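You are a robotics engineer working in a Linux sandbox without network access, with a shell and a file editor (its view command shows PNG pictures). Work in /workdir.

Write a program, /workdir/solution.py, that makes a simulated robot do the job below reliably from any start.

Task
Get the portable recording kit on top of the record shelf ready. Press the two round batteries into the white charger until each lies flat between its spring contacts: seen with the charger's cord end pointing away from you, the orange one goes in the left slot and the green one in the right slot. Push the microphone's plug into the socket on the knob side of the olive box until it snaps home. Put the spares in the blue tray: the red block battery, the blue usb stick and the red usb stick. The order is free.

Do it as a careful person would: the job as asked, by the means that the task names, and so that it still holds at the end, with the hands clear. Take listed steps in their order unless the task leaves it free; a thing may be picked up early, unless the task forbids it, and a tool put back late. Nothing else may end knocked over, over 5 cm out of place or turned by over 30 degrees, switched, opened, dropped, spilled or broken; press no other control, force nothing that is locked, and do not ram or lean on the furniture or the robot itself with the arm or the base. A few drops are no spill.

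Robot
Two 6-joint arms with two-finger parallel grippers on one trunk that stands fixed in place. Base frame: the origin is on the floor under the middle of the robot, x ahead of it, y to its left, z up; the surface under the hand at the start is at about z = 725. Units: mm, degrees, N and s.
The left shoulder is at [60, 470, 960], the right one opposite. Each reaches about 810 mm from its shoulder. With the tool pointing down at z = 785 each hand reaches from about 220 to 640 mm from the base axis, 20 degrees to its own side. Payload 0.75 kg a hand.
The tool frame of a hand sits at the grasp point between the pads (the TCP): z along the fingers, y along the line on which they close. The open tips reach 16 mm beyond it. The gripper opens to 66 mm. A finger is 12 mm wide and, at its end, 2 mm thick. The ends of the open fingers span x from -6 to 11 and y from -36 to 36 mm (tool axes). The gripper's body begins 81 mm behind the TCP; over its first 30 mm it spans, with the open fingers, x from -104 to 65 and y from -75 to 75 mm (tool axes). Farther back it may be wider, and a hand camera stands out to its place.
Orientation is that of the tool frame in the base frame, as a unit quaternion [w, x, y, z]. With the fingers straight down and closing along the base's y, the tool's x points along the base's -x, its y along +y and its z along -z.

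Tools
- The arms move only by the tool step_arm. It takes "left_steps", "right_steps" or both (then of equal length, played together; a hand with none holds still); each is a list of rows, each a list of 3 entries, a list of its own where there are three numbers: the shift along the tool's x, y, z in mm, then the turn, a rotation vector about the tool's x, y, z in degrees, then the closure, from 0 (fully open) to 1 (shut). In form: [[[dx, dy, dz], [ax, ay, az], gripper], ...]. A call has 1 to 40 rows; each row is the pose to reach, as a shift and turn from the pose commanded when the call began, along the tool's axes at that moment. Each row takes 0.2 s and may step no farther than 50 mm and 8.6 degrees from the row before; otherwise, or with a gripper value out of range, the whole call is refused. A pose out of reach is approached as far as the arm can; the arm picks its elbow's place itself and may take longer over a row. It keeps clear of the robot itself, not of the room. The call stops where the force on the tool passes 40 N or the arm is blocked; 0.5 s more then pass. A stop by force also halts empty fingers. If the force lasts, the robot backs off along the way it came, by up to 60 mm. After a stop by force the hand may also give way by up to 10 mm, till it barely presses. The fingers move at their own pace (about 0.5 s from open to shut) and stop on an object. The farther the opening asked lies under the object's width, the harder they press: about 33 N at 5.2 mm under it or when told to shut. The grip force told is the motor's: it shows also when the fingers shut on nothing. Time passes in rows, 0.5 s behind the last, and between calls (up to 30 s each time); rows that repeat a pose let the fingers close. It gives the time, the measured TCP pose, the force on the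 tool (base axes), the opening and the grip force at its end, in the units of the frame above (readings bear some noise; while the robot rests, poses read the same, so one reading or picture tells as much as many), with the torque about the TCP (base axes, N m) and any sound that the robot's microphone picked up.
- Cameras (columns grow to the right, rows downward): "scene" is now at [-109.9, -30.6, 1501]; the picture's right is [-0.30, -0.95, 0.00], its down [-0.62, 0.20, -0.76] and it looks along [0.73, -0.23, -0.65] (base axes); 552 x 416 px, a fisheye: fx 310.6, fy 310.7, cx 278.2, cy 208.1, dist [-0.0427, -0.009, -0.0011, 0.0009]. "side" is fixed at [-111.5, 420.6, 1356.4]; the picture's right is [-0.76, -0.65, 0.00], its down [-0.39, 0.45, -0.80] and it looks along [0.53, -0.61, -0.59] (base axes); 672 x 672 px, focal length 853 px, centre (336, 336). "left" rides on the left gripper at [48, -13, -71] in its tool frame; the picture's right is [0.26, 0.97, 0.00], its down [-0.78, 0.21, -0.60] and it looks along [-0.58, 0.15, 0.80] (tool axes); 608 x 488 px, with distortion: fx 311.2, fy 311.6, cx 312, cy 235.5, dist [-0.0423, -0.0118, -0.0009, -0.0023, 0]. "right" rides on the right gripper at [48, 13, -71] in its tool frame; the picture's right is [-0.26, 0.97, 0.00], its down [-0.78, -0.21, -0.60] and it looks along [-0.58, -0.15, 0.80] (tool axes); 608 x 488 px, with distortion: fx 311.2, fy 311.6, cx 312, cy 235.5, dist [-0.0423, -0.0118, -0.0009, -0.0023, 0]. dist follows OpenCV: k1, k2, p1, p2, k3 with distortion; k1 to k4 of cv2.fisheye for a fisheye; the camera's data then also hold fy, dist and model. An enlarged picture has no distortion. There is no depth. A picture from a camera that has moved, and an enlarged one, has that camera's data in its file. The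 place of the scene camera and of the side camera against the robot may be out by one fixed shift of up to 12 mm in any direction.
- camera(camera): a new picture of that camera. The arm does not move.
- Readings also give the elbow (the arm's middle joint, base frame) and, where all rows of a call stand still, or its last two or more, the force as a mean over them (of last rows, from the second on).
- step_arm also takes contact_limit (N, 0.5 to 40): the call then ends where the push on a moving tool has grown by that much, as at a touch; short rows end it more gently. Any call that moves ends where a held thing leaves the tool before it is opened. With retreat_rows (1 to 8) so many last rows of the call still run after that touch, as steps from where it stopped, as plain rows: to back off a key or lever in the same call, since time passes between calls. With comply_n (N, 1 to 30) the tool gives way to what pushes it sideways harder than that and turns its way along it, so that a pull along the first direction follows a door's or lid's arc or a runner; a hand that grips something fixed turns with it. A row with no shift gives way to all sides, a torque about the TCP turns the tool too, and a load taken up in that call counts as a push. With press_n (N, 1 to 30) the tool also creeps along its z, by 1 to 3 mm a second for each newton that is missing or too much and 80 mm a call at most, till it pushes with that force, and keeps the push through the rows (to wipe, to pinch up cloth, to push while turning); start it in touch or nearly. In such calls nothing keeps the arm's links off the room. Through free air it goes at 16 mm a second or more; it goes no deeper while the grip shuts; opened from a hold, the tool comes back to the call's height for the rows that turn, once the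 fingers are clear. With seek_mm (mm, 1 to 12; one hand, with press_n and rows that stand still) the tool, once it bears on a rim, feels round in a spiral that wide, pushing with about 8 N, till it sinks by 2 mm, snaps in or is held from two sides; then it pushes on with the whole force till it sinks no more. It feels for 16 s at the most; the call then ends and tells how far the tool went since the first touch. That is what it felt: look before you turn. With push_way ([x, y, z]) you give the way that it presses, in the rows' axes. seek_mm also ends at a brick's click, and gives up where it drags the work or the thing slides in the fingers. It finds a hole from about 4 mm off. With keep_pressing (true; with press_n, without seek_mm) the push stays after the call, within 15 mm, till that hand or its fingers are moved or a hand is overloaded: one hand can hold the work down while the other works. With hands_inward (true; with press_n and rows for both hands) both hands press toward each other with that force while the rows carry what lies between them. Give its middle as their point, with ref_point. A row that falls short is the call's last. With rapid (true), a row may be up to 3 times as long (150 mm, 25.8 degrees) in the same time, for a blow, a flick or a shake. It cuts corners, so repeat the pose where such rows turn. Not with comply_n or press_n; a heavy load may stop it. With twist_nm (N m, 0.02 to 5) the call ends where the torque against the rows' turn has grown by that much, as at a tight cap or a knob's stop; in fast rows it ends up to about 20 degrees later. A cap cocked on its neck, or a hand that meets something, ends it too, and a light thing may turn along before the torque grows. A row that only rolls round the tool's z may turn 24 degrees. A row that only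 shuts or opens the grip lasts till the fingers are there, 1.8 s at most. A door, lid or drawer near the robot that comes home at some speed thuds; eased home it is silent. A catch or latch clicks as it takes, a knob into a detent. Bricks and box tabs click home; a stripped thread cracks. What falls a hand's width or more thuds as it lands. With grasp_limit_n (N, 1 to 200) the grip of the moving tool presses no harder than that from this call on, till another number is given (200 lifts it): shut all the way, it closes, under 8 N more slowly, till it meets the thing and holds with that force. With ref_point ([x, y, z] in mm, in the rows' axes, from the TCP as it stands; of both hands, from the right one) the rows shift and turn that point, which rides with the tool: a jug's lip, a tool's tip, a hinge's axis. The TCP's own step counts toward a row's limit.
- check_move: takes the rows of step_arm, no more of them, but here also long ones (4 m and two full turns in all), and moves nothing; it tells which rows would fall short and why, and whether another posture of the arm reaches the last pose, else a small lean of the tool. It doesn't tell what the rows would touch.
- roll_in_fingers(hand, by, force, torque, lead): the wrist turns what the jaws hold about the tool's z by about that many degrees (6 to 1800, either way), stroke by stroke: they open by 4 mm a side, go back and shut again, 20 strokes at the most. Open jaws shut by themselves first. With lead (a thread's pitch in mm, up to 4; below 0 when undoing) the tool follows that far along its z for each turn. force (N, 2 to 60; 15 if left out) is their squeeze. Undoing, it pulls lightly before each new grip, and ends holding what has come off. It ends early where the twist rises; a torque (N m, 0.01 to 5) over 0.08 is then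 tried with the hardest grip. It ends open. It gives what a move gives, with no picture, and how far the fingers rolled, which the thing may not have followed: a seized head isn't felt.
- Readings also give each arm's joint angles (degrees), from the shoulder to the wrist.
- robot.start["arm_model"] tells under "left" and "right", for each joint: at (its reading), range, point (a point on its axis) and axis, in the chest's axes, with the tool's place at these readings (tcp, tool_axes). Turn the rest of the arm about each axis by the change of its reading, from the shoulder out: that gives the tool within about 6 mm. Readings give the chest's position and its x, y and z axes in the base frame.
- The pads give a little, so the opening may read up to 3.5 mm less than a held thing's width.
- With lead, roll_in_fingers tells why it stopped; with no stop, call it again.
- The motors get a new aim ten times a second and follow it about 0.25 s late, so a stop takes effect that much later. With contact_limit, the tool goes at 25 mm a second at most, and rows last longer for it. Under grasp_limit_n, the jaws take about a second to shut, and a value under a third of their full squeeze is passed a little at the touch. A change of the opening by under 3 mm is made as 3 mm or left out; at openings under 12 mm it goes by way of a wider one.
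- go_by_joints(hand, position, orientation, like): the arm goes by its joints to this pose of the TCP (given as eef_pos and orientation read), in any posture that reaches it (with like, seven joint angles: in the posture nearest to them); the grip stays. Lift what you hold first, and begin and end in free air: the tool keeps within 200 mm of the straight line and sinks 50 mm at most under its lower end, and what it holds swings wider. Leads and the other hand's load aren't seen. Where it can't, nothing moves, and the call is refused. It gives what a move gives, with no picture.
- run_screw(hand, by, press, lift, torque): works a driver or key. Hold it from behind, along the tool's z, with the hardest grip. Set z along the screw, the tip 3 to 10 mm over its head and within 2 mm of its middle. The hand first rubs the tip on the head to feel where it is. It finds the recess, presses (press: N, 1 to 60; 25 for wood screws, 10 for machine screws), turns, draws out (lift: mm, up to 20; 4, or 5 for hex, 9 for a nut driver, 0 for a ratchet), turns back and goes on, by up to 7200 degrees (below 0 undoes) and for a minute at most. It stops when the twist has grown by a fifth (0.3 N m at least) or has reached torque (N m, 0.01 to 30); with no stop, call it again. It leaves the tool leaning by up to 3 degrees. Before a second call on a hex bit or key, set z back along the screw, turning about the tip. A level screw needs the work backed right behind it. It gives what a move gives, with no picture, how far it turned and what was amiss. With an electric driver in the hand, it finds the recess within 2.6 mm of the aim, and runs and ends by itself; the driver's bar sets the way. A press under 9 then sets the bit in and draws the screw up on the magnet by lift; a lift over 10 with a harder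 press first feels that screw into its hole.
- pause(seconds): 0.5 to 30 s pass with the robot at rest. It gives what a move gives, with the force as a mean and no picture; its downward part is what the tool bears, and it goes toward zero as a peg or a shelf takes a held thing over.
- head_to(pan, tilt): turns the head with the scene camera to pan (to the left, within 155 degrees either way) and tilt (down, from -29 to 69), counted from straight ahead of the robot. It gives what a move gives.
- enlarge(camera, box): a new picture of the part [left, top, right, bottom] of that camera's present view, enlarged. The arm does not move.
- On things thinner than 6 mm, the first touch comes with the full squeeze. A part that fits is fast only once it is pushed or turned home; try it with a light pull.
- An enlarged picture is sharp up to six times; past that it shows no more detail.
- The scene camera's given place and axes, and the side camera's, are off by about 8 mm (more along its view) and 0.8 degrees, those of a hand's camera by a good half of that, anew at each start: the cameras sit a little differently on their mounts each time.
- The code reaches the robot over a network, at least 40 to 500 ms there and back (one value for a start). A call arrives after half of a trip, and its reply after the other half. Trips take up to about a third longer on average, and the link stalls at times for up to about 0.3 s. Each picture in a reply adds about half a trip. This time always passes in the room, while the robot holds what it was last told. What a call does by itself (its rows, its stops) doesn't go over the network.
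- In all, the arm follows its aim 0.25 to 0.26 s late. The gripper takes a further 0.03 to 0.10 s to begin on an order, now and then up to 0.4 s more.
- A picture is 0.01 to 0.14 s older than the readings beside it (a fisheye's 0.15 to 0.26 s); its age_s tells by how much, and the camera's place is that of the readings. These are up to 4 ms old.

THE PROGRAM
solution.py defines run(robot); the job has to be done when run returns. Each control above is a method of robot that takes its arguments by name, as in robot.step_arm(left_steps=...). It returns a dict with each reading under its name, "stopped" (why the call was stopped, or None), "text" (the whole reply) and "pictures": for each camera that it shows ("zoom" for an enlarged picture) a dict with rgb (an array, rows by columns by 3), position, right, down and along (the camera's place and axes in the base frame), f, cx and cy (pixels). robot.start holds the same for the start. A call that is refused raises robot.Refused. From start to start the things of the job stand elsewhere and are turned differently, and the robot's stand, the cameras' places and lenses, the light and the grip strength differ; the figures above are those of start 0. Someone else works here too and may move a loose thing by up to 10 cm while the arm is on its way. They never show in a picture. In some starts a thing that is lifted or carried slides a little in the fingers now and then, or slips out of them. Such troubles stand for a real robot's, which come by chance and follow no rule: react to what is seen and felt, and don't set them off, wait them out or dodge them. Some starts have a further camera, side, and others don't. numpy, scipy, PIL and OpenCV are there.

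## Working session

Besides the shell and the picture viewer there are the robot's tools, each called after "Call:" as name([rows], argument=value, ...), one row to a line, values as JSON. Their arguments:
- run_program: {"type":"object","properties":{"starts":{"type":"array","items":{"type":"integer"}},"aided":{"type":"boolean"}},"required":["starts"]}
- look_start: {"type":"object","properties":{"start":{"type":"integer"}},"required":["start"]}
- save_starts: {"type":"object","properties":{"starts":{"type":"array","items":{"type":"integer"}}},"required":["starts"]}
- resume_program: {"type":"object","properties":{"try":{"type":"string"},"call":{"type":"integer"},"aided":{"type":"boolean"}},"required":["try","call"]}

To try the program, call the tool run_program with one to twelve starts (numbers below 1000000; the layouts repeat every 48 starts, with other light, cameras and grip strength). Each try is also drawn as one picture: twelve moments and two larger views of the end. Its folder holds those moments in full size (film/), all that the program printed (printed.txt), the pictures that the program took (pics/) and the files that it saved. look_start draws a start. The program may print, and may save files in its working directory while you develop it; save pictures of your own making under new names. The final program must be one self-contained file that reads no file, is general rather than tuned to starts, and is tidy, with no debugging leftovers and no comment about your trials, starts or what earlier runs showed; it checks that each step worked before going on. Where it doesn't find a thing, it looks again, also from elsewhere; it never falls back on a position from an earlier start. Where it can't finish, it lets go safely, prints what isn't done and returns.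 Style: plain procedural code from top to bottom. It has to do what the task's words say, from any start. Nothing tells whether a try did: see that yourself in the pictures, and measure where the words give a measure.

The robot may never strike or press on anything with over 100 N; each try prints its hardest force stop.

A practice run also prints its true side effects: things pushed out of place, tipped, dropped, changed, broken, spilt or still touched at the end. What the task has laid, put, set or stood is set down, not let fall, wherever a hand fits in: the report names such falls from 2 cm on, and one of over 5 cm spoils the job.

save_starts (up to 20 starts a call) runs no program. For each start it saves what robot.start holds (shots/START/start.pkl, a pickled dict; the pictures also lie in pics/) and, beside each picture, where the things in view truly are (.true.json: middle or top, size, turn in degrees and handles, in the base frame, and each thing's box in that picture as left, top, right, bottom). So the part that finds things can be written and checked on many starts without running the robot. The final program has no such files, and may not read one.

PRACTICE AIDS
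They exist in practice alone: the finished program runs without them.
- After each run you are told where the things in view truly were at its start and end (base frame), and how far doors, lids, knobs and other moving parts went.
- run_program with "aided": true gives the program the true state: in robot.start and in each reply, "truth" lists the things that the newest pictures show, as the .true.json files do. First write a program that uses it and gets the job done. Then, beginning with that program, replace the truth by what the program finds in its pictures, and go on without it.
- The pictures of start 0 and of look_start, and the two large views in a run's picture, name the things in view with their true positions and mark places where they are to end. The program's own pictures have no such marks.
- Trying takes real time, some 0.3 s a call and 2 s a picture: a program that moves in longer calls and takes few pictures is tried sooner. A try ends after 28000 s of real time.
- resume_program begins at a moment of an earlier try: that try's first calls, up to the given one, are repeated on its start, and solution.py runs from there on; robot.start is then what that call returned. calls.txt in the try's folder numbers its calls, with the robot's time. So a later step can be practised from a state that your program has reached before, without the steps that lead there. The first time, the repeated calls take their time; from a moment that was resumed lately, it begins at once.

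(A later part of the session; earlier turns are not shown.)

```bash
cd /workdir && cat src/e_see.py
```

```text
# ---------------------------------------------------------------- shapes

def slab(x0, x1, y0, y1, z0, z1):
    return np.array([[x, y, z] for x in (x0, x1) for y in (y0, y1) for z in (z0, z1)], float)


def rounded(length, width, radius, *heights):
    """Corner points of an upright prism whose outline is a rectangle with round corners."""
    angles = np.radians((np.arange(4)[:, None] * 90 + [1, 30, 60, 89]).ravel())
    way = np.c_[np.cos(angles), np.sin(angles)]
    rim = np.sign(way) * [length / 2 - radius, width / 2 - radius] + radius * way
    return np.concatenate([np.insert(rim, 2, height, axis=1) for height in heights])


def rod(x0, x1, radius, sides=16):
    angles = 2 * np.pi * np.arange(sides) / sides
    return np.array([[x, radius * np.sin(angle), radius * np.cos(angle)] for x in (x0, x1) for angle in angles])


def finger(gap, side):
    """Corner points of a finger's tapered end and of its root, in the tool frame."""
    tip, waist = slab(-0.5, 9.5, 0, 2, 16, 16), slab(-19, 17.5, 5.5, 21.5, -34, -34)
    root = np.r_[waist, slab(-23, 25, 6.5, 25, -41, -41), slab(-23, 31, 7.5, 28, -66, -50)]
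    return [(points + [0, gap / 2, 0]) * [1, side, 1] for points in (np.r_[tip, waist], root)]


def model(name, size, seed, parts):
    """A kind of thing: its size, how to spot it (cue, height, least width) and its convex parts (cue, points)."""
    return dict(name=name, size=np.array(size, float), seed=seed, parts=parts)


def round_battery(colour):
    return [model(colour + " battery", (50, 14, 14), (colour, 0, 5),
                  [(colour, ("sleeve", -24.8, 12.5, 7.1)), ("grey", ("sleeve", 12.5, 23, 7.1))])]


def plain_box(name, colour, sizes):
    return [model(name, size, (colour, size[2] / 2 - 1, 5), [(colour, rounded(*size[:2], 2, -size[2] / 2, size[2] / 2))])
            for size in sizes]


def charger_tops():
    """The charger's upper faces. Its x points to the cord end."""
    faces = [(33.5, 54.5, -35.3, 35.3, 14.5), (-55.3, -20, -35.3, 35.3, 11.5), (-20, 33.5, -10.2, 10.2, 7.5),
             (-20, 33.5, 26.8, 35.4, 7.5), (-20, 33.5, -35.4, -26.8, 7.5)]
    return [("lighter", slab(*face, face[-1])) for face in faces] + [("darker", slab(-46.2, -31.2, -26, 26, 11.5, 11.5))]


# Each thing's own frame has x along its length and z up; a thing that can lie in several ways has several models.
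MODELS = {
    "orange battery": round_battery("orange"),
    "green battery": round_battery("green"),
    "blue usb stick": plain_box("blue usb stick", "royal", [(41.5, 17.5, 8), (41.5, 8, 17.5)]),
    "red usb stick": plain_box("red usb stick", "red", [(41.5, 17.5, 8), (41.5, 8, 17.5)]),
    "block battery": plain_box("block battery", "red", [(26, 17.5, 45), (45, 26, 17.5), (45, 17.5, 26)]),
    "tray": [model("tray", (130, 85, 14), ("blue", 4, 30), [("cool", rounded(129.5, 84.5, 6, -7, 7))])],
    "charger": [model("charger", (116, 76, 29), ("white", 10, 30), charger_tops())],
    "box": [model("box", (178, 124, 52), ("olive", 26, 50), [("olive", rounded(176, 122, 3, 26.5, 21))])],
    "plug": [model("plug", (36, 12, 12), ("black", 0, 7), [("grey", rod(-18, 18, 5.8)), ("grey", rod(18, 43, 2.3))])],
}

# A colour is where all of its margins are positive; warm, yellow and light are measured against the wood.
COLOURS = {
    "orange": lambda warm, yellow, light: (warm - 0.2, yellow - warm + 0.05),
    "red": lambda warm, yellow, light: (warm - 0.5 * yellow - 0.24, warm - yellow - 0.1),
    "green": lambda warm, yellow, light: (-warm - 0.45, yellow + 0.3),
    "blue": lambda warm, yellow, light: (-warm - 0.6 * yellow - 0.56, -yellow - 0.4, light - 0.15),
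    "royal": lambda warm, yellow, light: (0.6 * warm - yellow - 0.42, -warm - 0.22, light - 0.2),
    "cool": lambda warm, yellow, light: (-warm - 0.6 * yellow - 0.3,),
    "bare": lambda warm, yellow, light: (0.13 - np.abs(warm), 0.25 - np.abs(yellow), light - 0.35),
    "olive": lambda warm, yellow, light: (-warm - 0.14, warm + 0.5, yellow + 0.26, (light - 0.36) / 2),
    "grey": lambda warm, yellow, light: (-warm - 0.6 * yellow - 0.2, warm + 0.42, -yellow - 0.12),
    "white": lambda warm, yellow, light: (-yellow - 0.24, warm + 0.42, yellow + 0.58, light - 0.6),
    "black": lambda warm, yellow, light: (-warm - 0.6 * yellow - 0.2, warm + 0.42, -yellow - 0.12, 0.55 - light),
}


def cue_image(view, cue):
    """How well each pixel fits a cue: from -1 to 1 for a colour, else a measure of its brightness."""
    if cue not in view:
        if cue in COLOURS:
            view[cue] = np.clip(np.min(COLOURS[cue](*chroma(view)), axis=0) / 0.08, -1, 1).astype(np.float32)
        else:
            level = 5 * np.log(view["rgb"][..., 2].astype(np.float32) + 10)
            view[cue] = cv2.GaussianBlur(level if cue == "lighter" else -level, (0, 0), 0.6)
    return view[cue]


def in_sight(view):
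    """Mask of the pixels that the fingers leave free."""
    if "free" not in view:
        hidden = np.zeros(view["rgb"].shape[:2], np.uint8)
        for points in finger(view["gap"], 1) + finger(view["gap"], -1):
            local = (points @ view["tool"].T + view["tcp"] - view["place"]) @ view["axes"]
            local[:, 2] = np.maximum(local[:, 2], 3)
            pixels = to_pixels(view, rim_points(view, local @ view["axes"].T + view["place"], 2)[0])
            cv2.fillPoly(hidden, [np.clip(pixels, -9000, 9000).astype(np.int32)], 1)
        margin = 2 * int(view["focal"][0] / 100) + 1
        view["free"] = 1 - cv2.dilate(hidden, np.ones((margin, margin), np.uint8)).astype(np.float32)
    return view["free"]


def rim_points(view, points, spacing, ordered=False):
    """Evenly spaced points round the outline of a convex part, as a view sees it, and their directions."""
    local = (points - view["place"]) @ view["axes"]
    flat = (local[:, :2] / np.maximum(local[:, 2:], 1)).astype(np.float32)
    if not ordered:
        points = points[cv2.convexHull(flat, returnPoints=False).ravel()]
    elif cv2.contourArea(flat, True) < 0:
        points = points[::-1]
    sides = np.roll(points, -1, axis=0) - points
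    lengths = np.linalg.norm(sides, axis=1) + 1e-9
    ends = np.cumsum(lengths)
    marks = np.arange(spacing / 2, ends[-1], spacing)
    side = np.searchsorted(ends, marks)
    way = sides[side] / lengths[side, None]
    return points[side] + way * (marks - ends[side] + lengths[side])[:, None], way


def part_outline(view, thing, shape, spacing):
    """Outline of one part of a thing. A sleeve shows only its side that faces the camera, and no ends."""
    if isinstance(shape, tuple):
        _, x0, x1, radius = shape
        _, y, z = (view["place"] - thing["position"]) @ thing["rotation"]
        angles = np.arctan2(z, y) + np.linspace(-1, 1, 9) * np.arccos(min(radius / np.hypot(y, z), 1))
        arc = radius * np.c_[np.cos(angles), np.sin(angles)]
        shape = np.r_[np.insert(arc, 0, x0, axis=1), np.insert(arc[::-1], 0, x1, axis=1)]
        return rim_points(view, shape @ thing["rotation"].T + thing["position"], spacing, ordered=True)
    return rim_points(view, shape @ thing["rotation"].T + thing["position"], spacing)


# ---------------------------------------------------------------- finding things

def edges_near(view, thing, reach):
    """Looks across a thing's outline for its edges, within `reach` mm.

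    For each outline point in sight: the point, its outward normal, how far out the edge lies, and its strength.
    """
    found = []
    for cue, shape in thing["parts"]:
        points, way = part_outline(view, thing, shape, np.clip(thing["size"].max() / 40, 1, 3))
        pixels = to_pixels(view, points)
        normals = np.cross(way, points - view["place"])
        normals = unit(normals)
        outward = to_pixels(view, points + normals) - pixels
        ahead = unit(points - view["place"]) @ view["axes"][:, 2] > 0.58
        seen = ahead & (sample(in_sight(view), pixels[None])[0] > 0.99)
        if seen.sum() < 3:
            continue
        points, normals, pixels, outward = points[seen], normals[seen], pixels[seen], outward[seen]
        step = max(reach / 10, 0.5 / np.median(np.linalg.norm(outward, axis=1)))
        count = max(int(reach / step), 2)
        track = pixels[:, None] + outward[:, None] * (np.arange(-count - 4, count + 5) * step)[:, None]
        profile, free = sample(cue_image(view, cue), track), sample(in_sight(view), track) > 0.99
        kernel = np.array([[1, 2, 3, 3, 0, -3, -3, -2, -1]], np.float32) / 18
        strength = cv2.filter2D(profile, -1, kernel) * cv2.erode(free.astype(np.uint8), np.ones((1, 9), np.uint8))
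        strength = strength[:, 3:-3]
        best = (np.minimum(strength, 1 + 0.1 * strength) * (1 - 0.4 * np.linspace(-1, 1, 2 * count + 3) ** 2))[:, 1:-1].argmax(1) + 1
        around = np.take_along_axis(strength, best[:, None] + [-1, 0, 1], 1)
        offsets = (best - count - 1 + np.clip(peak_offset(*around.T), -1, 1)) * step
        found.append(np.c_[points, normals, offsets, np.clip(around[:, 1] * 2, 0, 1), np.full(len(points), step)])
    return np.concatenate(found) if found else np.zeros((0, 9))


LEVEL = (30, 30, 0.01, 0.01, 0.01, 40)            # freedom of a thing that rests on the shelf: mm and degrees


def fit(views, thing, reaches=(5, 2.5, 1.5), freedom=LEVEL, frame=np.eye(3)):
    """The thing, shifted and turned until its outline lies on the edges in the views, with the fit's score."""
    thing, spread, total = dict(thing), np.array(freedom, float), np.zeros(6)
    for reach in reaches:
        edges = np.concatenate([edges_near(view, thing, reach) for view in views])
        points, normals, offsets, strength, step = edges[:, :3], edges[:, 3:6], *edges[:, 6:].T
        rows = np.c_[normals @ frame, np.radians(np.cross(points - thing["position"], normals)) @ frame]
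        change = np.zeros(6)
        for tolerance in (reach, reach / 2, reach / 4, reach / 5):
            weight = strength ** 2 / (1 + ((offsets - rows @ change) / np.maximum(tolerance, step)) ** 2) ** 2
            weight = weight / (1 + 4 * step) ** 2
            change = np.linalg.solve(rows.T * weight @ rows + np.diag(spread ** -2),
                                     rows.T @ (weight * offsets) - total / spread ** 2)
        total += change
        thing["position"] = thing["position"] + frame @ change[:3]
        thing["rotation"] = turn(frame @ change[3:]) @ thing["rotation"]
    agree = (np.abs(offsets - rows @ change) < 0.7 + step) & (strength > 0.3)
    thing["score"] = agree.sum() / (len(agree) + 10)
    # How far the place could still be off, given the edges that were found.
    known = rows[agree].T @ rows[agree] + np.diag(spread ** -2)
    thing["doubt"] = np.sqrt(np.trace(np.linalg.inv(known)[:3, :3]))
    return thing


def top_view(views, cue, height):
    """Mask, on a 2 mm grid at a height, of the places that most views show in a colour."""
    grid = np.stack(np.broadcast_arrays(MAP_CORNER[0] + np.arange(0, MAP_SIZE[0], 2)[None, :],
                                        MAP_CORNER[1] + np.arange(0, MAP_SIZE[1], 2)[:, None], height), -1)
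    votes = np.zeros(grid.shape[:2])
    for view in views:
        rays = unit(grid - view["place"])
        pixels = to_pixels(view, grid)
        weight = (rays @ view["axes"][:, 2] > 0.58) * np.maximum(-rays[..., 2] - 0.4, 0) ** 2
        votes += weight * sample(in_sight(view), pixels) * sample(cue_image(view, cue), pixels)
    return (votes > 0).astype(np.uint8)


def spot(views, kind, shelf):
    """Rough poses at which the views may show a thing of some kind."""
    cue, height, width = kind["seed"]
    length, breadth, tall = kind["size"]
    mask = top_view(views, cue, shelf + tall / 2 + height)
    mask = cv2.morphologyEx(mask, cv2.MORPH_CLOSE, np.ones((3 if width < 10 else 9,) * 2, np.uint8)) if cue != "black" else mask
    disc = cv2.getStructuringElement(cv2.MORPH_ELLIPSE, (width // 4 * 2 + 1,) * 2)
    poses = []
    for contour in cv2.findContours(cv2.morphologyEx(mask, cv2.MORPH_OPEN, disc), cv2.RETR_EXTERNAL, cv2.CHAIN_APPROX_NONE)[0]:
        middle, sides, angle = cv2.minAreaRect(contour)
        sides = 2 * np.array(sides) + 2
        if 0.5 * length < sides.max() < 1.4 * length + tall and 0.4 * breadth < sides.min() < 1.4 * breadth + tall:
            angle += 90 * (sides[1] > sides[0])
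            turns = (0, 45, 90, 135) if tall > length else (0, 180) if len(kind["parts"]) > 1 else (0,)
            poses += [(np.r_[MAP_CORNER + 2 * np.array(middle), shelf + tall / 2], spin(angle + more)) for more in turns]
    return poses


def locate(views, name, shelf, freedom=LEVEL):
    """All fits of a named thing in the views, the best one first."""
    fits = []
    for kind in MODELS[name]:
        for position, rotation in spot(views, kind, shelf):
            nearest = sorted(views, key=lambda view: -sight(view, position))[:4]
            fits.append(fit(nearest, dict(kind, position=position, rotation=rotation),
                            (12, 9, 6, 4, 2.5, 1.5), freedom, rotation))
    return sorted(fits, key=lambda thing: -thing["score"])


def sight(view, position):
    """How good a view of a place is: near, from above and not hidden."""
    ray = position - view["place"]
    around = to_pixels(view, position + slab(-25, 25, -25, 25, 0, 0))
    free = sample(in_sight(view), around[None]).mean() * (unit(ray) @ view["axes"][:, 2] > 0.65)
    return free ** 2 * unit(ray)[2] ** 2 / np.linalg.norm(ray)
```

```bash
cd /workdir && cat src/f_plan.py
```

```text
# ---------------------------------------------------------------- planning

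GRIP = np.array([5.0, 0.0, 13.0])               # middle of the pads' ends, in the tool frame
HOVER = 45                                      # the hand takes its last look from this far back
SPARES = ["red usb stick", "blue usb stick", "block battery"]
SLOTS = {"orange battery": 18.7, "green battery": -18.7}     # to the left, seen towards the cord end
TRAY_FLOOR = 2.0


def lattice(x0, x1, y0, y1, z0, z1, step=14):
    """Points that fill a box."""
    ticks = [np.linspace(low, high, int((high - low) / step) + 2) for low, high in ((x0, x1), (y0, y1), (z0, z1))]
    return np.stack(np.meshgrid(*ticks), -1).reshape(-1, 3)


def hand_points(gap):
    """Points all over the gripper, in the tool frame, and the extra room that each should have."""
    back = np.array([0, 3, 6, 10, 15, 21, 28, 36, 44, 52, 62, 75])
    fingers = np.array([[x, side * (gap / 2 + y), 16 - b] for b in back for side in (1, -1)
                        for x in np.linspace(max(-0.5 - 0.37 * b, -23), 9.5 + 0.17 * b if b < 50 else 31, 3)
                        for y in (0, min(2 + 0.4 * b, 28))])
    body = np.r_[lattice(-22, 35, -77, 77, -100, -72), lattice(-112, -36, -27, 27, -140, -95),
                 lattice(22, 66, -27, 27, -93, -69), lattice(-42, 42, -42, 42, -230, -135, 40)]
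    return np.r_[fingers, body], np.r_[(16 - fingers[:, 2]) / 20, np.full(len(body), 5.0)]


def extent(thing):
    """Half the size of the box that holds a thing with its ends, which aren't always told apart."""
    more = {"blue usb stick": (11, 0, 0), "red usb stick": (11, 0, 0), "plug": (25, 0, 0), "block battery": (2, 0, 3)}
    return thing["size"] / 2 + more.get(thing["name"], 0)


def obstacles(world, *left_out):
    """Boxes (middles, axes, half sizes) round the wall and the things on the shelf."""
    boxes = [world["wall"]]
    for name, thing in world["things"].items():
        if name in left_out:
            continue
        if name == "tray":
            pieces = [((0, side * 41.5, 0), (65, 1.5, 7)) for side in (1, -1)]
            pieces += [((side * 64, 0, 0), (1.5, 42.5, 7)) for side in (1, -1)]
        elif name == "charger":
            pieces = [((0, 0, -4.5), (58, 38, 10)), ((44, 0, 0), (10.5, 36, 14.5)), ((-37.5, 0, 0), (18, 36, 11.5))]
        elif name == "box":
            pieces = [((0, 0, 0), (89, 62, 27)), ((-30, -71, -3), (10, 10, 10)), ((50, -71, 2), (10, 10, 10))]
        else:
            pieces = [((0, 0, 0), extent(thing))]
        boxes += [(thing["position"] + thing["rotation"] @ middle, thing["rotation"], half) for middle, half in pieces]
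    return [np.array(column, float) for column in zip(*boxes)]


def gaps(points, boxes):
    """For each box, point and axis of the box: how far the point lies outside it."""
    middles, axes, halves = boxes
    return np.abs((points - middles[:, None]) @ axes) - halves[:, None]


def room(position, rotation, gap, boxes):
    """The least distance between the hand in a pose and the boxes."""
    points, extra = hand_points(gap)
    return (gaps(points @ rotation.T + position, boxes).max(2) - extra).min()


def pose_cost(arm, position, rotation, gap, boxes):
    """How awkward it is to work in a pose and to come to it along the fingers; None if that can't be done."""
    q = posture(arm, position, rotation, 1)
    if q is None:
        return None
    back = position - HOVER * rotation[:, 2]
    free = min(room(point, rotation, gap, boxes) for point in (position, (position + back) / 2, back))
    if free < -1.5 or any(posture(arm, point, rotation) is None for point in (back, position + 25 * UP)):
        return None
    lean = np.degrees(np.arcsin(rotation[2, 0]))
    return (max(0, 6 - free) ** 2 + max(0, 50 - q[2]) / 2 + 2 * max(0, q[1] - 64) + max(0, 30 - q[4]) / 4 + max(0, q[4] - 105) / 3
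            + max(0, abs(q[5]) - 140) / 5 + (lean + 8) ** 2 / 100)


def in_hand(thing, position, rotation):
    """A thing in the frame of the tool that closes on it; the pads centre it and square it up."""
    facing = rotation.T @ thing["rotation"]
    across = np.abs(facing[1]).argmax()
    axis = facing[:, across] * np.sign(facing[1, across])
    swivel = np.degrees(np.cross(axis, [0, 1, 0]))
    return dict(thing, position=(thing["position"] - position) @ rotation * [1, 0, 1], rotation=turn(swivel) @ facing,
                width=thing["size"][across], skew=np.linalg.norm(swivel))


def carried(load, position, rotation):
    """A held thing in the base frame."""
    return dict(load, position=position + rotation @ load["position"], rotation=rotation @ load["rotation"])


def holding(load, position, rotation):
    """The tool pose that brings a held thing to a pose."""
    tool = rotation @ load["rotation"].T
    return position - tool @ load["position"], tool


def grasps(world, thing, skews=(0,)):
    """Ways to take a thing, the best first. A skewed grasp reaches farther; the pads then turn the thing."""
    boxes, (length, _, tall), ways = obstacles(world, thing["name"]), thing["size"], []
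    # How far under the thing's middle the fingertips go.
    depth = 3.5 if thing["name"] in SLOTS else 4.0 if thing["name"] == "plug" else min(tall / 2 - 1.5, 20 - tall / 2)
    middle = thing["position"] - thing["rotation"][:, 0] * (5 if thing["name"] == "plug" else 0)
    turns = (0,) if thing["name"] == "plug" else (0, 90, 180, 270) if tall > length else (0, 180)
    leans = (20, 25, 15) if thing["name"] == "plug" else (-20, -10, 0, 8, 15, 20, 25, 30, 35, 40)
    for arm, quarter, skew, lean in product(world["arms"], turns, skews, leans):
        rotation = fingers_down(heading(thing["rotation"][:, 0]) + quarter + skew, lean)
        position = middle - rotation @ GRIP
        position[2] = middle[2] - depth - (slab(-0.5, 9.5, 0, 0, 16, 16) @ rotation[2]).min()
        load, options = in_hand(thing, position, rotation), []
        for play in (14, 8):
            gap = load["width"] + play + abs(skew) / 3
            cost = pose_cost(arm, position, rotation, gap, boxes)
            if cost is not None:
                options.append((cost + (14 - play) / 2 + skew ** 2 / 30, gap))
        if options:
            cost, gap = min(options)
            ways.append(dict(cost=cost, arm=arm, position=position, rotation=rotation, gap=gap, load=load))
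    return sorted(ways, key=lambda way: way["cost"])


def slot_pose(world, name, flip=0, along=0.0, above=0.0, tilt=0.0):
    """A battery's pose in its slot, shifted towards the cord end and raised, with that end tilted down."""
    charger = world["things"]["charger"]
    return (charger["position"] + charger["rotation"] @ [6.8 + along, SLOTS[name], 10.5 + above],
            charger["rotation"] @ turn([0, tilt, 0]) @ spin(flip))


def tray_places(world, load):
    """Poses (cost, position, rotation) in the tray that are clear of its walls and of what lies in it."""
    tray, half, places = world["things"]["tray"], extent(load), []
    boxes = obstacles(world, load["name"])
    spots = lattice(-48, 48, -24, 24, 0, 0, 6.1)[::2]
    for yaw in range(0, 360, 15):
        rotation = tray["rotation"] @ spin(yaw)
        reach = np.abs(spin(yaw)) @ half
        outline = lattice(-half[0], half[0], -half[1], half[1], 0, 0, 8)[::2] @ rotation.T
        for spot in spots[np.all(np.abs(spots) + reach < [58, 35.5, 99], axis=1)]:
            position = tray["position"] + tray["rotation"] @ spot + UP * (TRAY_FLOOR - 7 + load["size"][2] / 2)
            points = (outline + position) * [1, 1, 0] + UP * (tray["position"][2] - 2)
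            free = gaps(points, boxes).max(2).min()
            if free > 3:
                # Things are kept towards the ends and square to the tray, which leaves room for the others.
                crowding = (60 - abs(spot[0]) + reach[0] / 2) / 6 + abs(wrap(yaw, 90)) / 10
                places.append((crowding * (load["name"] != SPARES[-1]) + max(0, 9 - free), position, rotation))
    return places


def free_places(world, load, near):
    """Poses (cost, position, rotation) on bare shelf."""
    boxes, places = obstacles(world, load["name"]), []
    for row, column in np.argwhere(world["bare"][::12, ::12]) * 12:
        position = np.r_[MAP_CORNER + [2 * column, 2 * row], world["shelf"] + load["size"][2] / 2]
        tray = world["things"]["tray"]
        if gaps(position[None], boxes)[..., :2].max(2).min() > 42 and np.linalg.norm(position - tray["position"]) > 60:
            places += [(np.linalg.norm(position - near) / 20, position, spin(yaw)) for yaw in range(0, 360, 30)]
    return places


def goal_places(world, load):
    name = load["name"]
    if name in SLOTS:
        return [(0, *slot_pose(world, name, flip, tilt=BATTERY_TILT)) for flip in (0, 180)]
    if name == "plug":
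        return [(0, *plug_pose(world, PIN_LENGTH))]
    return tray_places(world, load)


def placings(world, arm, load, places):
    """Yields the ways in which an arm can bring what it holds to these places, roughly the best first."""
    boxes, ways = obstacles(world, load["name"]), []
    for cost, position, rotation in places:
        pose = holding(load, position, rotation)
        stretch = np.linalg.norm(to_wrist(arm, *pose))
        if stretch < 600:
            ways.append(dict(cost=cost, guess=cost + max(0, stretch - 565) / 3, pose=pose, position=position,
                             rotation=rotation))
    ways.sort(key=lambda way: way["guess"])
    for first in range(0, min(len(ways), 200), 20):
        batch = [(pose_cost(arm, *way["pose"], load["width"] + 7, boxes), way) for way in ways[first:first + 20]]
        yield from sorted((dict(way, cost=way["cost"] + cost) for cost, way in batch if cost is not None),
                          key=lambda way: way["cost"])


def direct_plan(world, thing, ways):
    """The best of these grasps from which the same arm can bring the thing to its goal, or None."""
    best, places = None, goal_places(world, thing)
    for grasp in ways if places else []:
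        if best and grasp["cost"] + min(place[0] for place in places) > best["cost"] - 1:
            break
        way = next(placings(world, grasp["arm"], grasp["load"], places), None)
        if way and (best is None or grasp["cost"] + way["cost"] < best["cost"]):
            best = dict(grasp, cost=grasp["cost"] + way["cost"], relay=None)
    return best


def plan(world, name):
    """How to take a thing: straight to its goal, or first to a place from where that can be done better."""
    thing = world["things"][name]
    ways = grasps(world, thing)
    if not ways or ways[0]["cost"] > 30:
        ways = grasps(world, thing, (0, -10, 10, -20, 20, -30, 30))
    best = direct_plan(world, thing, ways)
    goal = world["things"]["charger" if name in SLOTS else "box" if name == "plug" else "tray"]
    places = free_places(world, thing, (thing["position"] + goal["position"]) / 2)
    for grasp in ways[:3]:
        if best and best["cost"] < grasp["cost"] + 40:
            break
        for way in islice(placings(world, grasp["arm"], grasp["load"], places), 24):
            there = dict(thing, position=way["position"], rotation=way["rotation"])
            onward = direct_plan(world, there, grasps(world, there))
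            cost = grasp["cost"] + way["cost"] + onward["cost"] + 10 if onward else np.inf
            if onward and (best is None or cost < best["cost"]):
                best = dict(grasp, cost=cost, relay=(0, way["position"], way["rotation"]))
    return best


BATTERY_TILT = 8
PIN_LENGTH = 25
SOCKET = np.array([-66.0, -65.0, -3.5])         # in the box's frame, whose y points away from the knob side


def plug_pose(world, depth):
    """The plug's pose with its pin this deep in the socket."""
    box = world["things"]["box"]
    rotation = box["rotation"] @ spin(90)
    return box["position"] + box["rotation"] @ SOCKET + rotation[:, 0] * (depth - 43), rotation


def map_shelf(views, shelf):
    """The places where the shelf is bare for a good way round, and a box for the wall behind its far edge."""
    wood = cv2.morphologyEx(top_view(views, "bare", shelf), cv2.MORPH_OPEN, np.ones((5, 5), np.uint8))
    outline = max(cv2.findContours(wood, cv2.RETR_EXTERNAL, cv2.CHAIN_APPROX_NONE)[0], key=cv2.contourArea)
    corners = MAP_CORNER + 2 * cv2.boxPoints(cv2.minAreaRect(outline))
    first, second = corners[np.argsort(corners[:, 0])[2:]]
    axes = spin(wrap(heading(second - first) - 90, 180))
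    wall = (np.r_[(first + second) / 2, shelf] + axes[:, 0] * 110, axes, (100, 900, 900))
    wood = cv2.morphologyEx(wood, cv2.MORPH_CLOSE, np.ones((3, 3), np.uint8))
    return cv2.erode(wood, cv2.getStructuringElement(cv2.MORPH_ELLIPSE, (41, 41)), borderValue=0), wall
```

```bash
cd /workdir && cat src/g_act.py src/h_plug.py src/i_run.py
```

```text
# ---------------------------------------------------------------- moving about

def at(arm, point):
    """Where a point of the tool frame is."""
    position, rotation = tool_pose(arm)
    return position + rotation @ point


def home_in(arm, point, goal, tolerance=0.8, tries=6):
    """Brings a point of the tool frame to a place, in small steps."""
    for _ in range(tries):
        miss = goal - at(arm, point)
        if np.linalg.norm(miss) < tolerance:
            break
        nudge(arm, 0.8 * miss, point)


def relax(arm):
    """Takes the push off whatever the hand touches."""
    arm["band"] = BAND_MIDDLE.copy()
    send(arm, [arm["q"] + BAND_MIDDLE] * 3)


def detour(world, arm, q, boxes):
    """How far the hand and its load must go up, and back from the wall, to pass safely in a posture."""
    position, rotation = tool_pose(arm, q)
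    points = hand_points(arm["gap"])[0]
    if arm["load"]:
        corners = lattice(-1, 1, -1, 1, -1, 1, 1.5) * extent(arm["load"])
        points = np.r_[points, corners @ arm["load"]["rotation"].T + arm["load"]["position"]]
    points = points @ rotation.T + position
    outside = gaps(points, boxes)
    tops = boxes[0][:, 2] + (np.abs(boxes[1][:, 2]) * boxes[2]).sum(1)
    ground = np.where(outside[1:, :, :2].max(2) < 20, tops[1:, None], world["shelf"]).max(0)
    return max(0, (ground + 16 - points[:, 2]).max()), max(0, 6 - outside[0, :, 0].min())


def travel(world, arm, position, rotation):
    """Goes to a pose, low over the shelf but clear of the things on it."""
    goal = posture(arm, position, rotation)
    if goal is None:
        raise Failed("a pose is out of reach")
    for other in world["arms"]:
        if other is not arm and not other["parked"] and not arm["helping"]:
            withdraw(world, other)
    if arm["adrift"]:
        anchor(arm)
    arm["parked"], start, origin = False, arm["q"], tool_pose(arm)[0]
    boxes = obstacles(world, arm["load"]["name"] if arm["load"] else None)
    count = int(max(np.linalg.norm(position - origin) / 22, np.abs(goal - start).max() / 5)) + 3
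    postures = [start + (goal - start) * s for s in gentle(count)]
    poses = [tool_pose(arm, q) for q in postures]
    needs = np.array([detour(world, arm, q, boxes) for q in postures])
    heights = np.array([pose[0][2] for pose in poses])
    # The way goes no lower than the straight line, and rises and sinks gradually.
    lifts = np.maximum(needs[:, 0], np.interp(gentle(count), [0, 1], [origin[2], position[2]]) - heights)
    slope = 8 * np.abs(np.subtract.outer(range(count + 1), range(count + 1)))
    lifts, backs = (np.maximum(need - slope, 0).max(1) for need in (lifts, needs[:, 1]))
    path = [start]
    for q, (point, facing), lift, back in zip(postures, poses, lifts, backs):
        shifted = inverse(arm, point + lift * UP - back * world["wall"][1][:, 0], facing, q + arm["offset"])
        raised = q + lift / forward(arm, q)[2][2, 1] * np.array([0, 1, 0, 0, -1, 0])
        path.append(raised if shifted is None or np.abs(shifted - q).max() > 30 else shifted - arm["offset"])
    rise, sink = (np.linspace(a, b, int(np.abs(b - a).max() / 1.5) + 2)[1:] for a, b in (path[:2], (path[-1], goal)))
    follow(arm, list(rise) + path[2:] + list(sink))


def withdraw(world, arm):
    """Takes an empty hand up and out of the way."""
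    position, rotation = tool_pose(arm)
    if position[2] < world["shelf"] + 120:
        helping, arm["helping"] = arm["helping"], True
        travel(world, arm, np.array([330.0, 330 * arm["side"], world["shelf"] + 200]), fingers_down(-20 * arm["side"]))
        arm["helping"] = helping
    park(arm)


def viewpoint(world, arm, target, height, yaw, slant):
    """A tool pose from which the camera sees a place over the fingers, or None. It looks `slant` off the vertical."""
    rotation = fingers_down(yaw, slant - 18)
    camera = target + height * (UP - np.tan(np.radians(slant)) * spin(yaw)[:, 0])
    position = camera - rotation @ arm["mount"][0]
    if posture(arm, position, rotation, 2) is None or room(position, rotation, 66, obstacles(world)) < 10:
        return None
    return position, rotation


def look_over(world, arm, target, count, height=210):
    """Up to so many views of a place, from different sides."""
    views, bearing = [], heading(target - arm["points"][1])
    for side in (0, 40, -40, 75, -75):
        poses = (viewpoint(world, arm, target, height, bearing + side, slant) for slant in (15, 25, 35, 45))
        pose = next((pose for pose in poses if pose), None)
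        if pose and len(views) < count:
            travel(world, arm, *pose)
            views.append(look(arm))
    return views


def nearest_arm(world, position):
    return min(world["arms"], key=lambda arm: np.linalg.norm(position - arm["points"][1]))


# ---------------------------------------------------------------- keeping track of things

def convincing(thing):
    return thing["score"] > (0.33 if thing["name"] in ("charger", "box", "plug", "tray") else 0.45) and thing["doubt"] < 1


def identify(world, views, name, levels=(0,)):
    """Looks for a thing in some views; notes where it is and tells whether it was found."""
    old, fits = world["things"].get(name), []
    for level in levels:
        freedom = LEVEL if len(levels) == 1 else (30, 30, 6, 1, 10, 40)
        fits += locate(views, name, world["shelf"] + level, freedom)
    others = [thing for thing in world["things"].values() if thing["name"] != name and thing["name"] in SPARES]
    fits = [thing for thing in fits if convincing(thing) and not any(
        np.linalg.norm((other["position"] - thing["position"])[:2]) < 12 and other["seed"][0] == thing["seed"][0]
        and other["score"] > thing["score"] - 0.15 for other in others)]
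    if fits:
        thing = max(fits, key=lambda thing: thing["score"])
        world["things"][name] = knobs_ahead(thing) if name == "box" else thing
    return bool(fits)


def knobs_ahead(box):
    """The box's outline is the same both ways round; its knobs face the robot."""
    return box if box["rotation"][0, 1] > 0 else dict(box, rotation=box["rotation"] @ spin(180))


def confirm(world, views, name):
    """Refines a thing's pose if the views show it near its known place, and tells whether they do."""
    old = world["things"][name]
    thing = max((fit(views, old, reaches) for reaches in ((4, 2.5, 1.5), (10, 7, 4, 2.5, 1.5))), key=lambda fit: fit["score"])
    if convincing(thing):
        world["things"][name] = thing
    return convincing(thing)


def search(world, name, arm=None):
    """Looks for a thing round its last known place, and then all over the shelf."""
    old, views = world["things"].get(name), []
    if old:
        looker = arm or nearest_arm(world, old["position"])
        if not looker["load"]:
            set_gap(looker, 66)
        views = look_over(world, looker, old["position"], 3)
        if views and (confirm(world, views, name) or identify(world, views, name)):
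            return
    if arm and arm["load"]:
        raise Failed(f"the {name} was not seen")
    for looker in world["arms"]:
        set_gap(looker, 66)
        for reach in (40, 260):
            target = np.array([world["wall"][0][0] - 300, reach * looker["side"], world["shelf"]])
            views += look_over(world, looker, target, 2, 280)
    if not (identify(world, views, name) or identify(world, views, name, (0, 10, 22, 52))):
        raise Failed(f"the {name} was not found")


def check_load(arm, views):
    """Makes sure that the hand still holds its load, and measures how it lies between the fingers."""
    load = arm["load"]
    if arm["gap"] < load["width"] - 4:
        arm["load"] = None
        raise Failed(f"the {load['name']} is not in the hand")
    position, rotation = tool_pose(arm)
    freedom = (3, 0.3, 2, 1 + load["skew"], 8, 1 + load["skew"])
    thing = fit(views, carried(load, position, rotation), (6, 4, 2.5, 1.5, 1), freedom, rotation)
    if thing["score"] > 0.3:
        arm["load"] = dict(thing, position=(thing["position"] - position) @ rotation, rotation=rotation.T @ thing["rotation"])


# ---------------------------------------------------------------- taking and setting down

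def backed_off(position, rotation):
    return position - HOVER * rotation[:, 2], rotation


def take(world, name, way):
    """Takes a thing by a planned grasp, which is planned anew if the thing turns out to lie elsewhere."""
    for _ in range(4):
        arm, before = way["arm"], world["things"][name]
        set_gap(arm, way["gap"])
        travel(world, arm, *backed_off(way["position"], way["rotation"]))
        views = [look(arm)]
        if not (confirm(world, views, name) or identify(world, views, name)):
            search(world, name)
        thing = world["things"][name]
        swivel = wrap(heading(thing["rotation"][:, 0]) - heading(before["rotation"][:, 0]))
        if np.linalg.norm(thing["position"] - before["position"]) < 6 and abs(swivel) < 8 and arm["view"] is views[0]:
            break
        way = plan(world, name)
        if way is None:
            raise Failed(f"there is no way to take the {name}")
    else:
        raise Failed(f"the {name} doesn't stay in one place")
    rotation = spin(swivel) @ way["rotation"]
    position = thing["position"] + spin(swivel) @ (way["position"] - before["position"])
    move(arm, position + 7 * UP, rotation, pace=9)
    home_in(arm, GRIP, position + rotation @ GRIP + 4 * UP, 1.5)
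    home_in(arm, GRIP, position + rotation @ GRIP, 0.9, 3)
    set_gap(arm, 0)
    load = in_hand(thing, *tool_pose(arm))
    if not -4 < arm["gap"] - load["width"] < 2.5 + load["skew"] / 2:
        raise Failed(f"the fingers closed on the {name} to {arm['gap']:.0f} mm")
    arm["load"] = load
    position, rotation = tool_pose(arm)
    move(arm, position + 22 * UP, rotation, pace=6, learn=False)
    return way


def approach(world, arm, places, target):
    """Carries the load to just before the best of its places, and looks at both the load and the target there."""
    for _ in range(4):
        way = next(placings(world, arm, arm["load"], places()), None)
        if way is None:
            raise Failed(f"the {arm['load']['name']} can't be brought to its place")
        travel(world, arm, way["pose"][0] - 25 * way["pose"][1][:, 2] + 8 * UP, way["pose"][1])
        views = [look(arm)]
        check_load(arm, views)
        if target is None:
            return way["position"], way["rotation"]
        before = world["things"][target]
        if not confirm(world, views, target):
            search(world, target, arm)
        elif np.linalg.norm(world["things"][target]["position"] - before["position"]) < 8:
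            after = world["things"][target]
            swivel = after["rotation"] @ before["rotation"].T
            return after["position"] + swivel @ (way["position"] - before["position"]), swivel @ way["rotation"]
    raise Failed(f"the {target} doesn't stay in one place")


def let_go(world, arm):
    """Opens the fingers a little and draws them off the load."""
    load = arm["load"]
    relax(arm)
    position, rotation = tool_pose(arm)
    world["things"][load["name"]], arm["load"] = carried(load, position, rotation), None
    set_gap(arm, arm["gap"] + 8)
    move(arm, *backed_off(position, rotation), pace=7, learn=False)


def set_down(world, arm, places, target=None):
    """Sets the load down on the shelf or in the tray."""
    position, rotation = approach(world, arm, places, target)
    load = arm["load"]
    move(arm, *holding(load, position + 8 * UP, rotation), pace=8)
    home_in(arm, load["position"], position + 4 * UP, 1.5, 3)
    home_in(arm, load["position"], position - 0.8 * UP, 1.2, 2)
    let_go(world, arm)
    world["things"][load["name"]].update(position=np.r_[at_rest(world, load["name"]), position[2]], rotation=rotation)
    if not confirm(world, [look(arm)], load["name"]):
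        search(world, load["name"])


def at_rest(world, name):
    return world["things"][name]["position"][:2]


def in_tray(world, name):
    thing, tray = world["things"][name], world["things"]["tray"]
    reach = np.abs(tray["rotation"].T @ thing["rotation"]) @ thing["size"] / 2
    return np.all(np.abs((thing["position"] - tray["position"]) @ tray["rotation"])[:2] + reach[:2] < [64.5, 42])


# ---------------------------------------------------------------- the batteries

def press(arm, force):
    """Bears down with the shoulder and the elbow alone, which drags less than a shifted command does."""
    jacobian = forward(arm, arm["q"] + arm["offset"])[2]
    torque = -force * np.degrees(jacobian[2]) / 1000
    push = torque * np.array([0, 1.1, 1.1, 0, 0, 0])          # degrees for each N m
    send(arm, [arm["command"] + push * share for share in (0.3, 0.6, 1, 1, 1)])


def seat_battery(world, arm):
    """Lowers the battery into its slot, its end first against the contact at the cord end, and presses it flat."""
    name = arm["load"]["name"]
    _, rotation = approach(world, arm, lambda: goal_places(world, arm["load"]), "charger")
    load = arm["load"]
    move(arm, *holding(load, slot_pose(world, name, along=-2, above=18)[0], rotation), pace=6)
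    for along, above, tolerance, tries in ((-2, 15, 1.0, 5), (-1.5, 9, 1.0, 3), (2.5, 5.5, 1.0, 2), (2, -1, 1.5, 2)):
        home_in(arm, load["position"], slot_pose(world, name, along=along, above=above)[0], tolerance, tries)
    press(arm, 8)
    let_go(world, arm)
    check_battery(world, arm, name)


def check_battery(world, arm, name):
    """Measures, from two sides, how a battery lies on the charger."""
    views = [look(arm)]
    position = slot_pose(world, name)[0]
    views += look_over(world, arm, position, 1, 130)
    confirm(world, views, "charger")
    old = world["things"][name]
    flip = 0 if old["rotation"][:, 0] @ world["things"]["charger"]["rotation"][:, 0] > 0 else 180
    position, rotation = slot_pose(world, name, flip)
    thing = fit(views, dict(old, position=position, rotation=rotation, parts=old["parts"][:1]), (8, 5, 2.5, 1.5),
                (10, 10, 10, 0.01, 20, 20), rotation)
    if convincing(thing):
        world["things"][name] = dict(thing, parts=old["parts"])
    else:
        search(world, name)


def in_slot(world, name):
    thing = world["things"][name]
    position, rotation = slot_pose(world, name)
    off = (thing["position"] - position) @ rotation
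    return np.all(np.abs(off) < [3, 3, 2.2]) and abs(thing["rotation"][2, 0]) < 0.08


# ---------------------------------------------------------------- the plug

NOSE = np.array([18.0, 0.0, 0.0])               # front of the plug's body, in its own frame


def back_the_box(world, arm):
    """Slides the light box back until the wall holds it, so that it can take the push of the plug."""
    tip = np.array([0.0, 0.0, 16.0])
    search(world, "box", arm)
    box = world["things"]["box"]
    world.setdefault("box's place", box["position"])
    way = box["rotation"][:, 1]
    rotation = fingers_down(heading(way), 30)
    start = box["position"] + box["rotation"] @ [5, -64, 6] - rotation @ tip
    set_gap(arm, 0)
    travel(world, arm, start - 35 * way + 15 * UP, rotation)
    move(arm, start - 10 * way, rotation, pace=8)
    home_in(arm, tip, start - 8 * way + rotation @ tip, 1.5, 3)
    to_edge = max(0, int(gaps(box["position"][None], obstacles(world))[0, 0, 0]) - 72)
    move(arm, start + to_edge * way, rotation, pace=4, learn=False)
    reached = [(tool_pose(arm)[0] - start) @ way]
    for distance in range(to_edge + 4, to_edge + 60, 4):
        follow(arm, straight_path(arm, arm["q"], start + distance * way, rotation, 99)[-1:], learn=False)
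        reached.append((tool_pose(arm)[0] - start) @ way)
        if distance - reached[-1] > 9 and reached[-1] - reached[-3:][0] < 2.5:
            break
    else:
        raise Failed("no wall was felt behind the box")
    relax(arm)
    move(arm, tool_pose(arm)[0] - 35 * way + 15 * UP, rotation, pace=8, learn=False)
    world["things"]["box"] = dict(box, position=box["position"] + reached[-1] * way)
    search(world, "box", arm)
    world["box backed"] = True


def plug_in(world, arm):
    """Pushes the held plug home, then draws the box back to its place by the plug, which also tries its hold."""
    position, rotation = plug_pose(world, -14)
    way = rotation[:, 0]
    travel(world, arm, *holding(arm["load"], position - 15 * way + 10 * UP, rotation))
    move(arm, *holding(arm["load"], position, rotation), pace=6)
    helper = next(other for other in world["arms"] if other is not arm)
    target = plug_pose(world, 0)[0] + 36 * way
    helper["helping"] = True
    set_gap(helper, 66)
    travel(world, helper, *viewpoint(world, helper, target, 170, heading(way) - 62 * helper["side"], 52))
    views = [look(arm), look_closer(arm, target, 130), look(helper), look_closer(helper, target, 130)]
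    helper["helping"] = False
    check_load(arm, views[:1])
    load = arm["load"]
    nose = load["position"] + load["rotation"] @ NOSE
    move(arm, *holding(load, plug_pose(world, -8)[0], rotation), pace=4)
    for depth in (-6, 0, 6, 12, 17, 21):
        home_in(arm, nose, plug_pose(world, depth)[0] + rotation @ NOSE, 0.9, 4)
    origin, frame, _ = forward(arm, arm["command"])
    for step in range(2, 44, 2):
        reply = send(arm, [inverse(arm, origin + step * way, frame, arm["command"])] * 2)
        if reply.get("heard") or reply["stopped"]:
            break
    relax(arm)
    if "snap" not in str(reply.get("heard")):
        raise Failed("the plug didn't snap home")
    position, rotation = tool_pose(arm)
    back = (world["things"]["box"]["position"] - world["box's place"]) @ way
    move(arm, position - (back + 4) * way, rotation, pace=4, learn=False)
    world["things"]["box"]["position"] = world["things"]["box"]["position"] + (tool_pose(arm)[0] - position) * [1, 1, 0]
    let_go(world, arm)
    world["plugged"] = True


# ---------------------------------------------------------------- the job

def get_bearings(robot):
    """Calibrates the arms and finds the things."""
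    arms = [make_arm(robot, name) for name in ("left", "right")]
    views = survey(arms)
    world = dict(arms=arms, things={}, shelf=calibrate(arms, views))
    for view in views:
        view["wood"] = view["arm"]["wood"]
    world["bare"], world["wall"] = map_shelf(views, world["shelf"])
    for name in [name for name in MODELS if not identify(world, views, name)]:
        search(world, name)
    return world


def left_to_do(world):
    names = [name for name in SLOTS if not in_slot(world, name)]
    names += [name for name in SPARES if not in_tray(world, name)]
    return names + ["plug"] * (not world.get("plugged"))


def next_move(world, names):
    """The first of these things that can be taken well, else the least awkward one; the plug waits for the others."""
    options = []
    for rank, name in enumerate(names):
        way = plan(world, name) if name != "plug" or not options else None
        if way:
            options.append((way["cost"] + 6 * rank - 15 * (name == SPARES[0]), rank, name, way))
            if options[-1][0] < 24:
                break
    if not options:
        raise Failed("there is no way to take: " + ", ".join(names))
    return min(options)[2:]


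def bring(world, name, way):
    """Takes one thing and brings it to its goal, or to a place from where that can be done."""
    if name == "plug" and not world.get("box backed"):
        back_the_box(world, way["arm"])
        return
    way = take(world, name, way)
    arm = way["arm"]
    if way["relay"]:
        set_down(world, arm, lambda: [way["relay"]])
    elif name == "plug":
        plug_in(world, arm)
    elif name in SLOTS:
        seat_battery(world, arm)
    else:
        set_down(world, arm, lambda: tray_places(world, arm["load"]), "tray")


def work(world):
    for _ in range(20):
        names = left_to_do(world)
        if not names:
            break
        bring(world, *next_move(world, names))
    for arm in world["arms"]:
        withdraw(world, arm)


def run(robot):
    work(get_bearings(robot))
```

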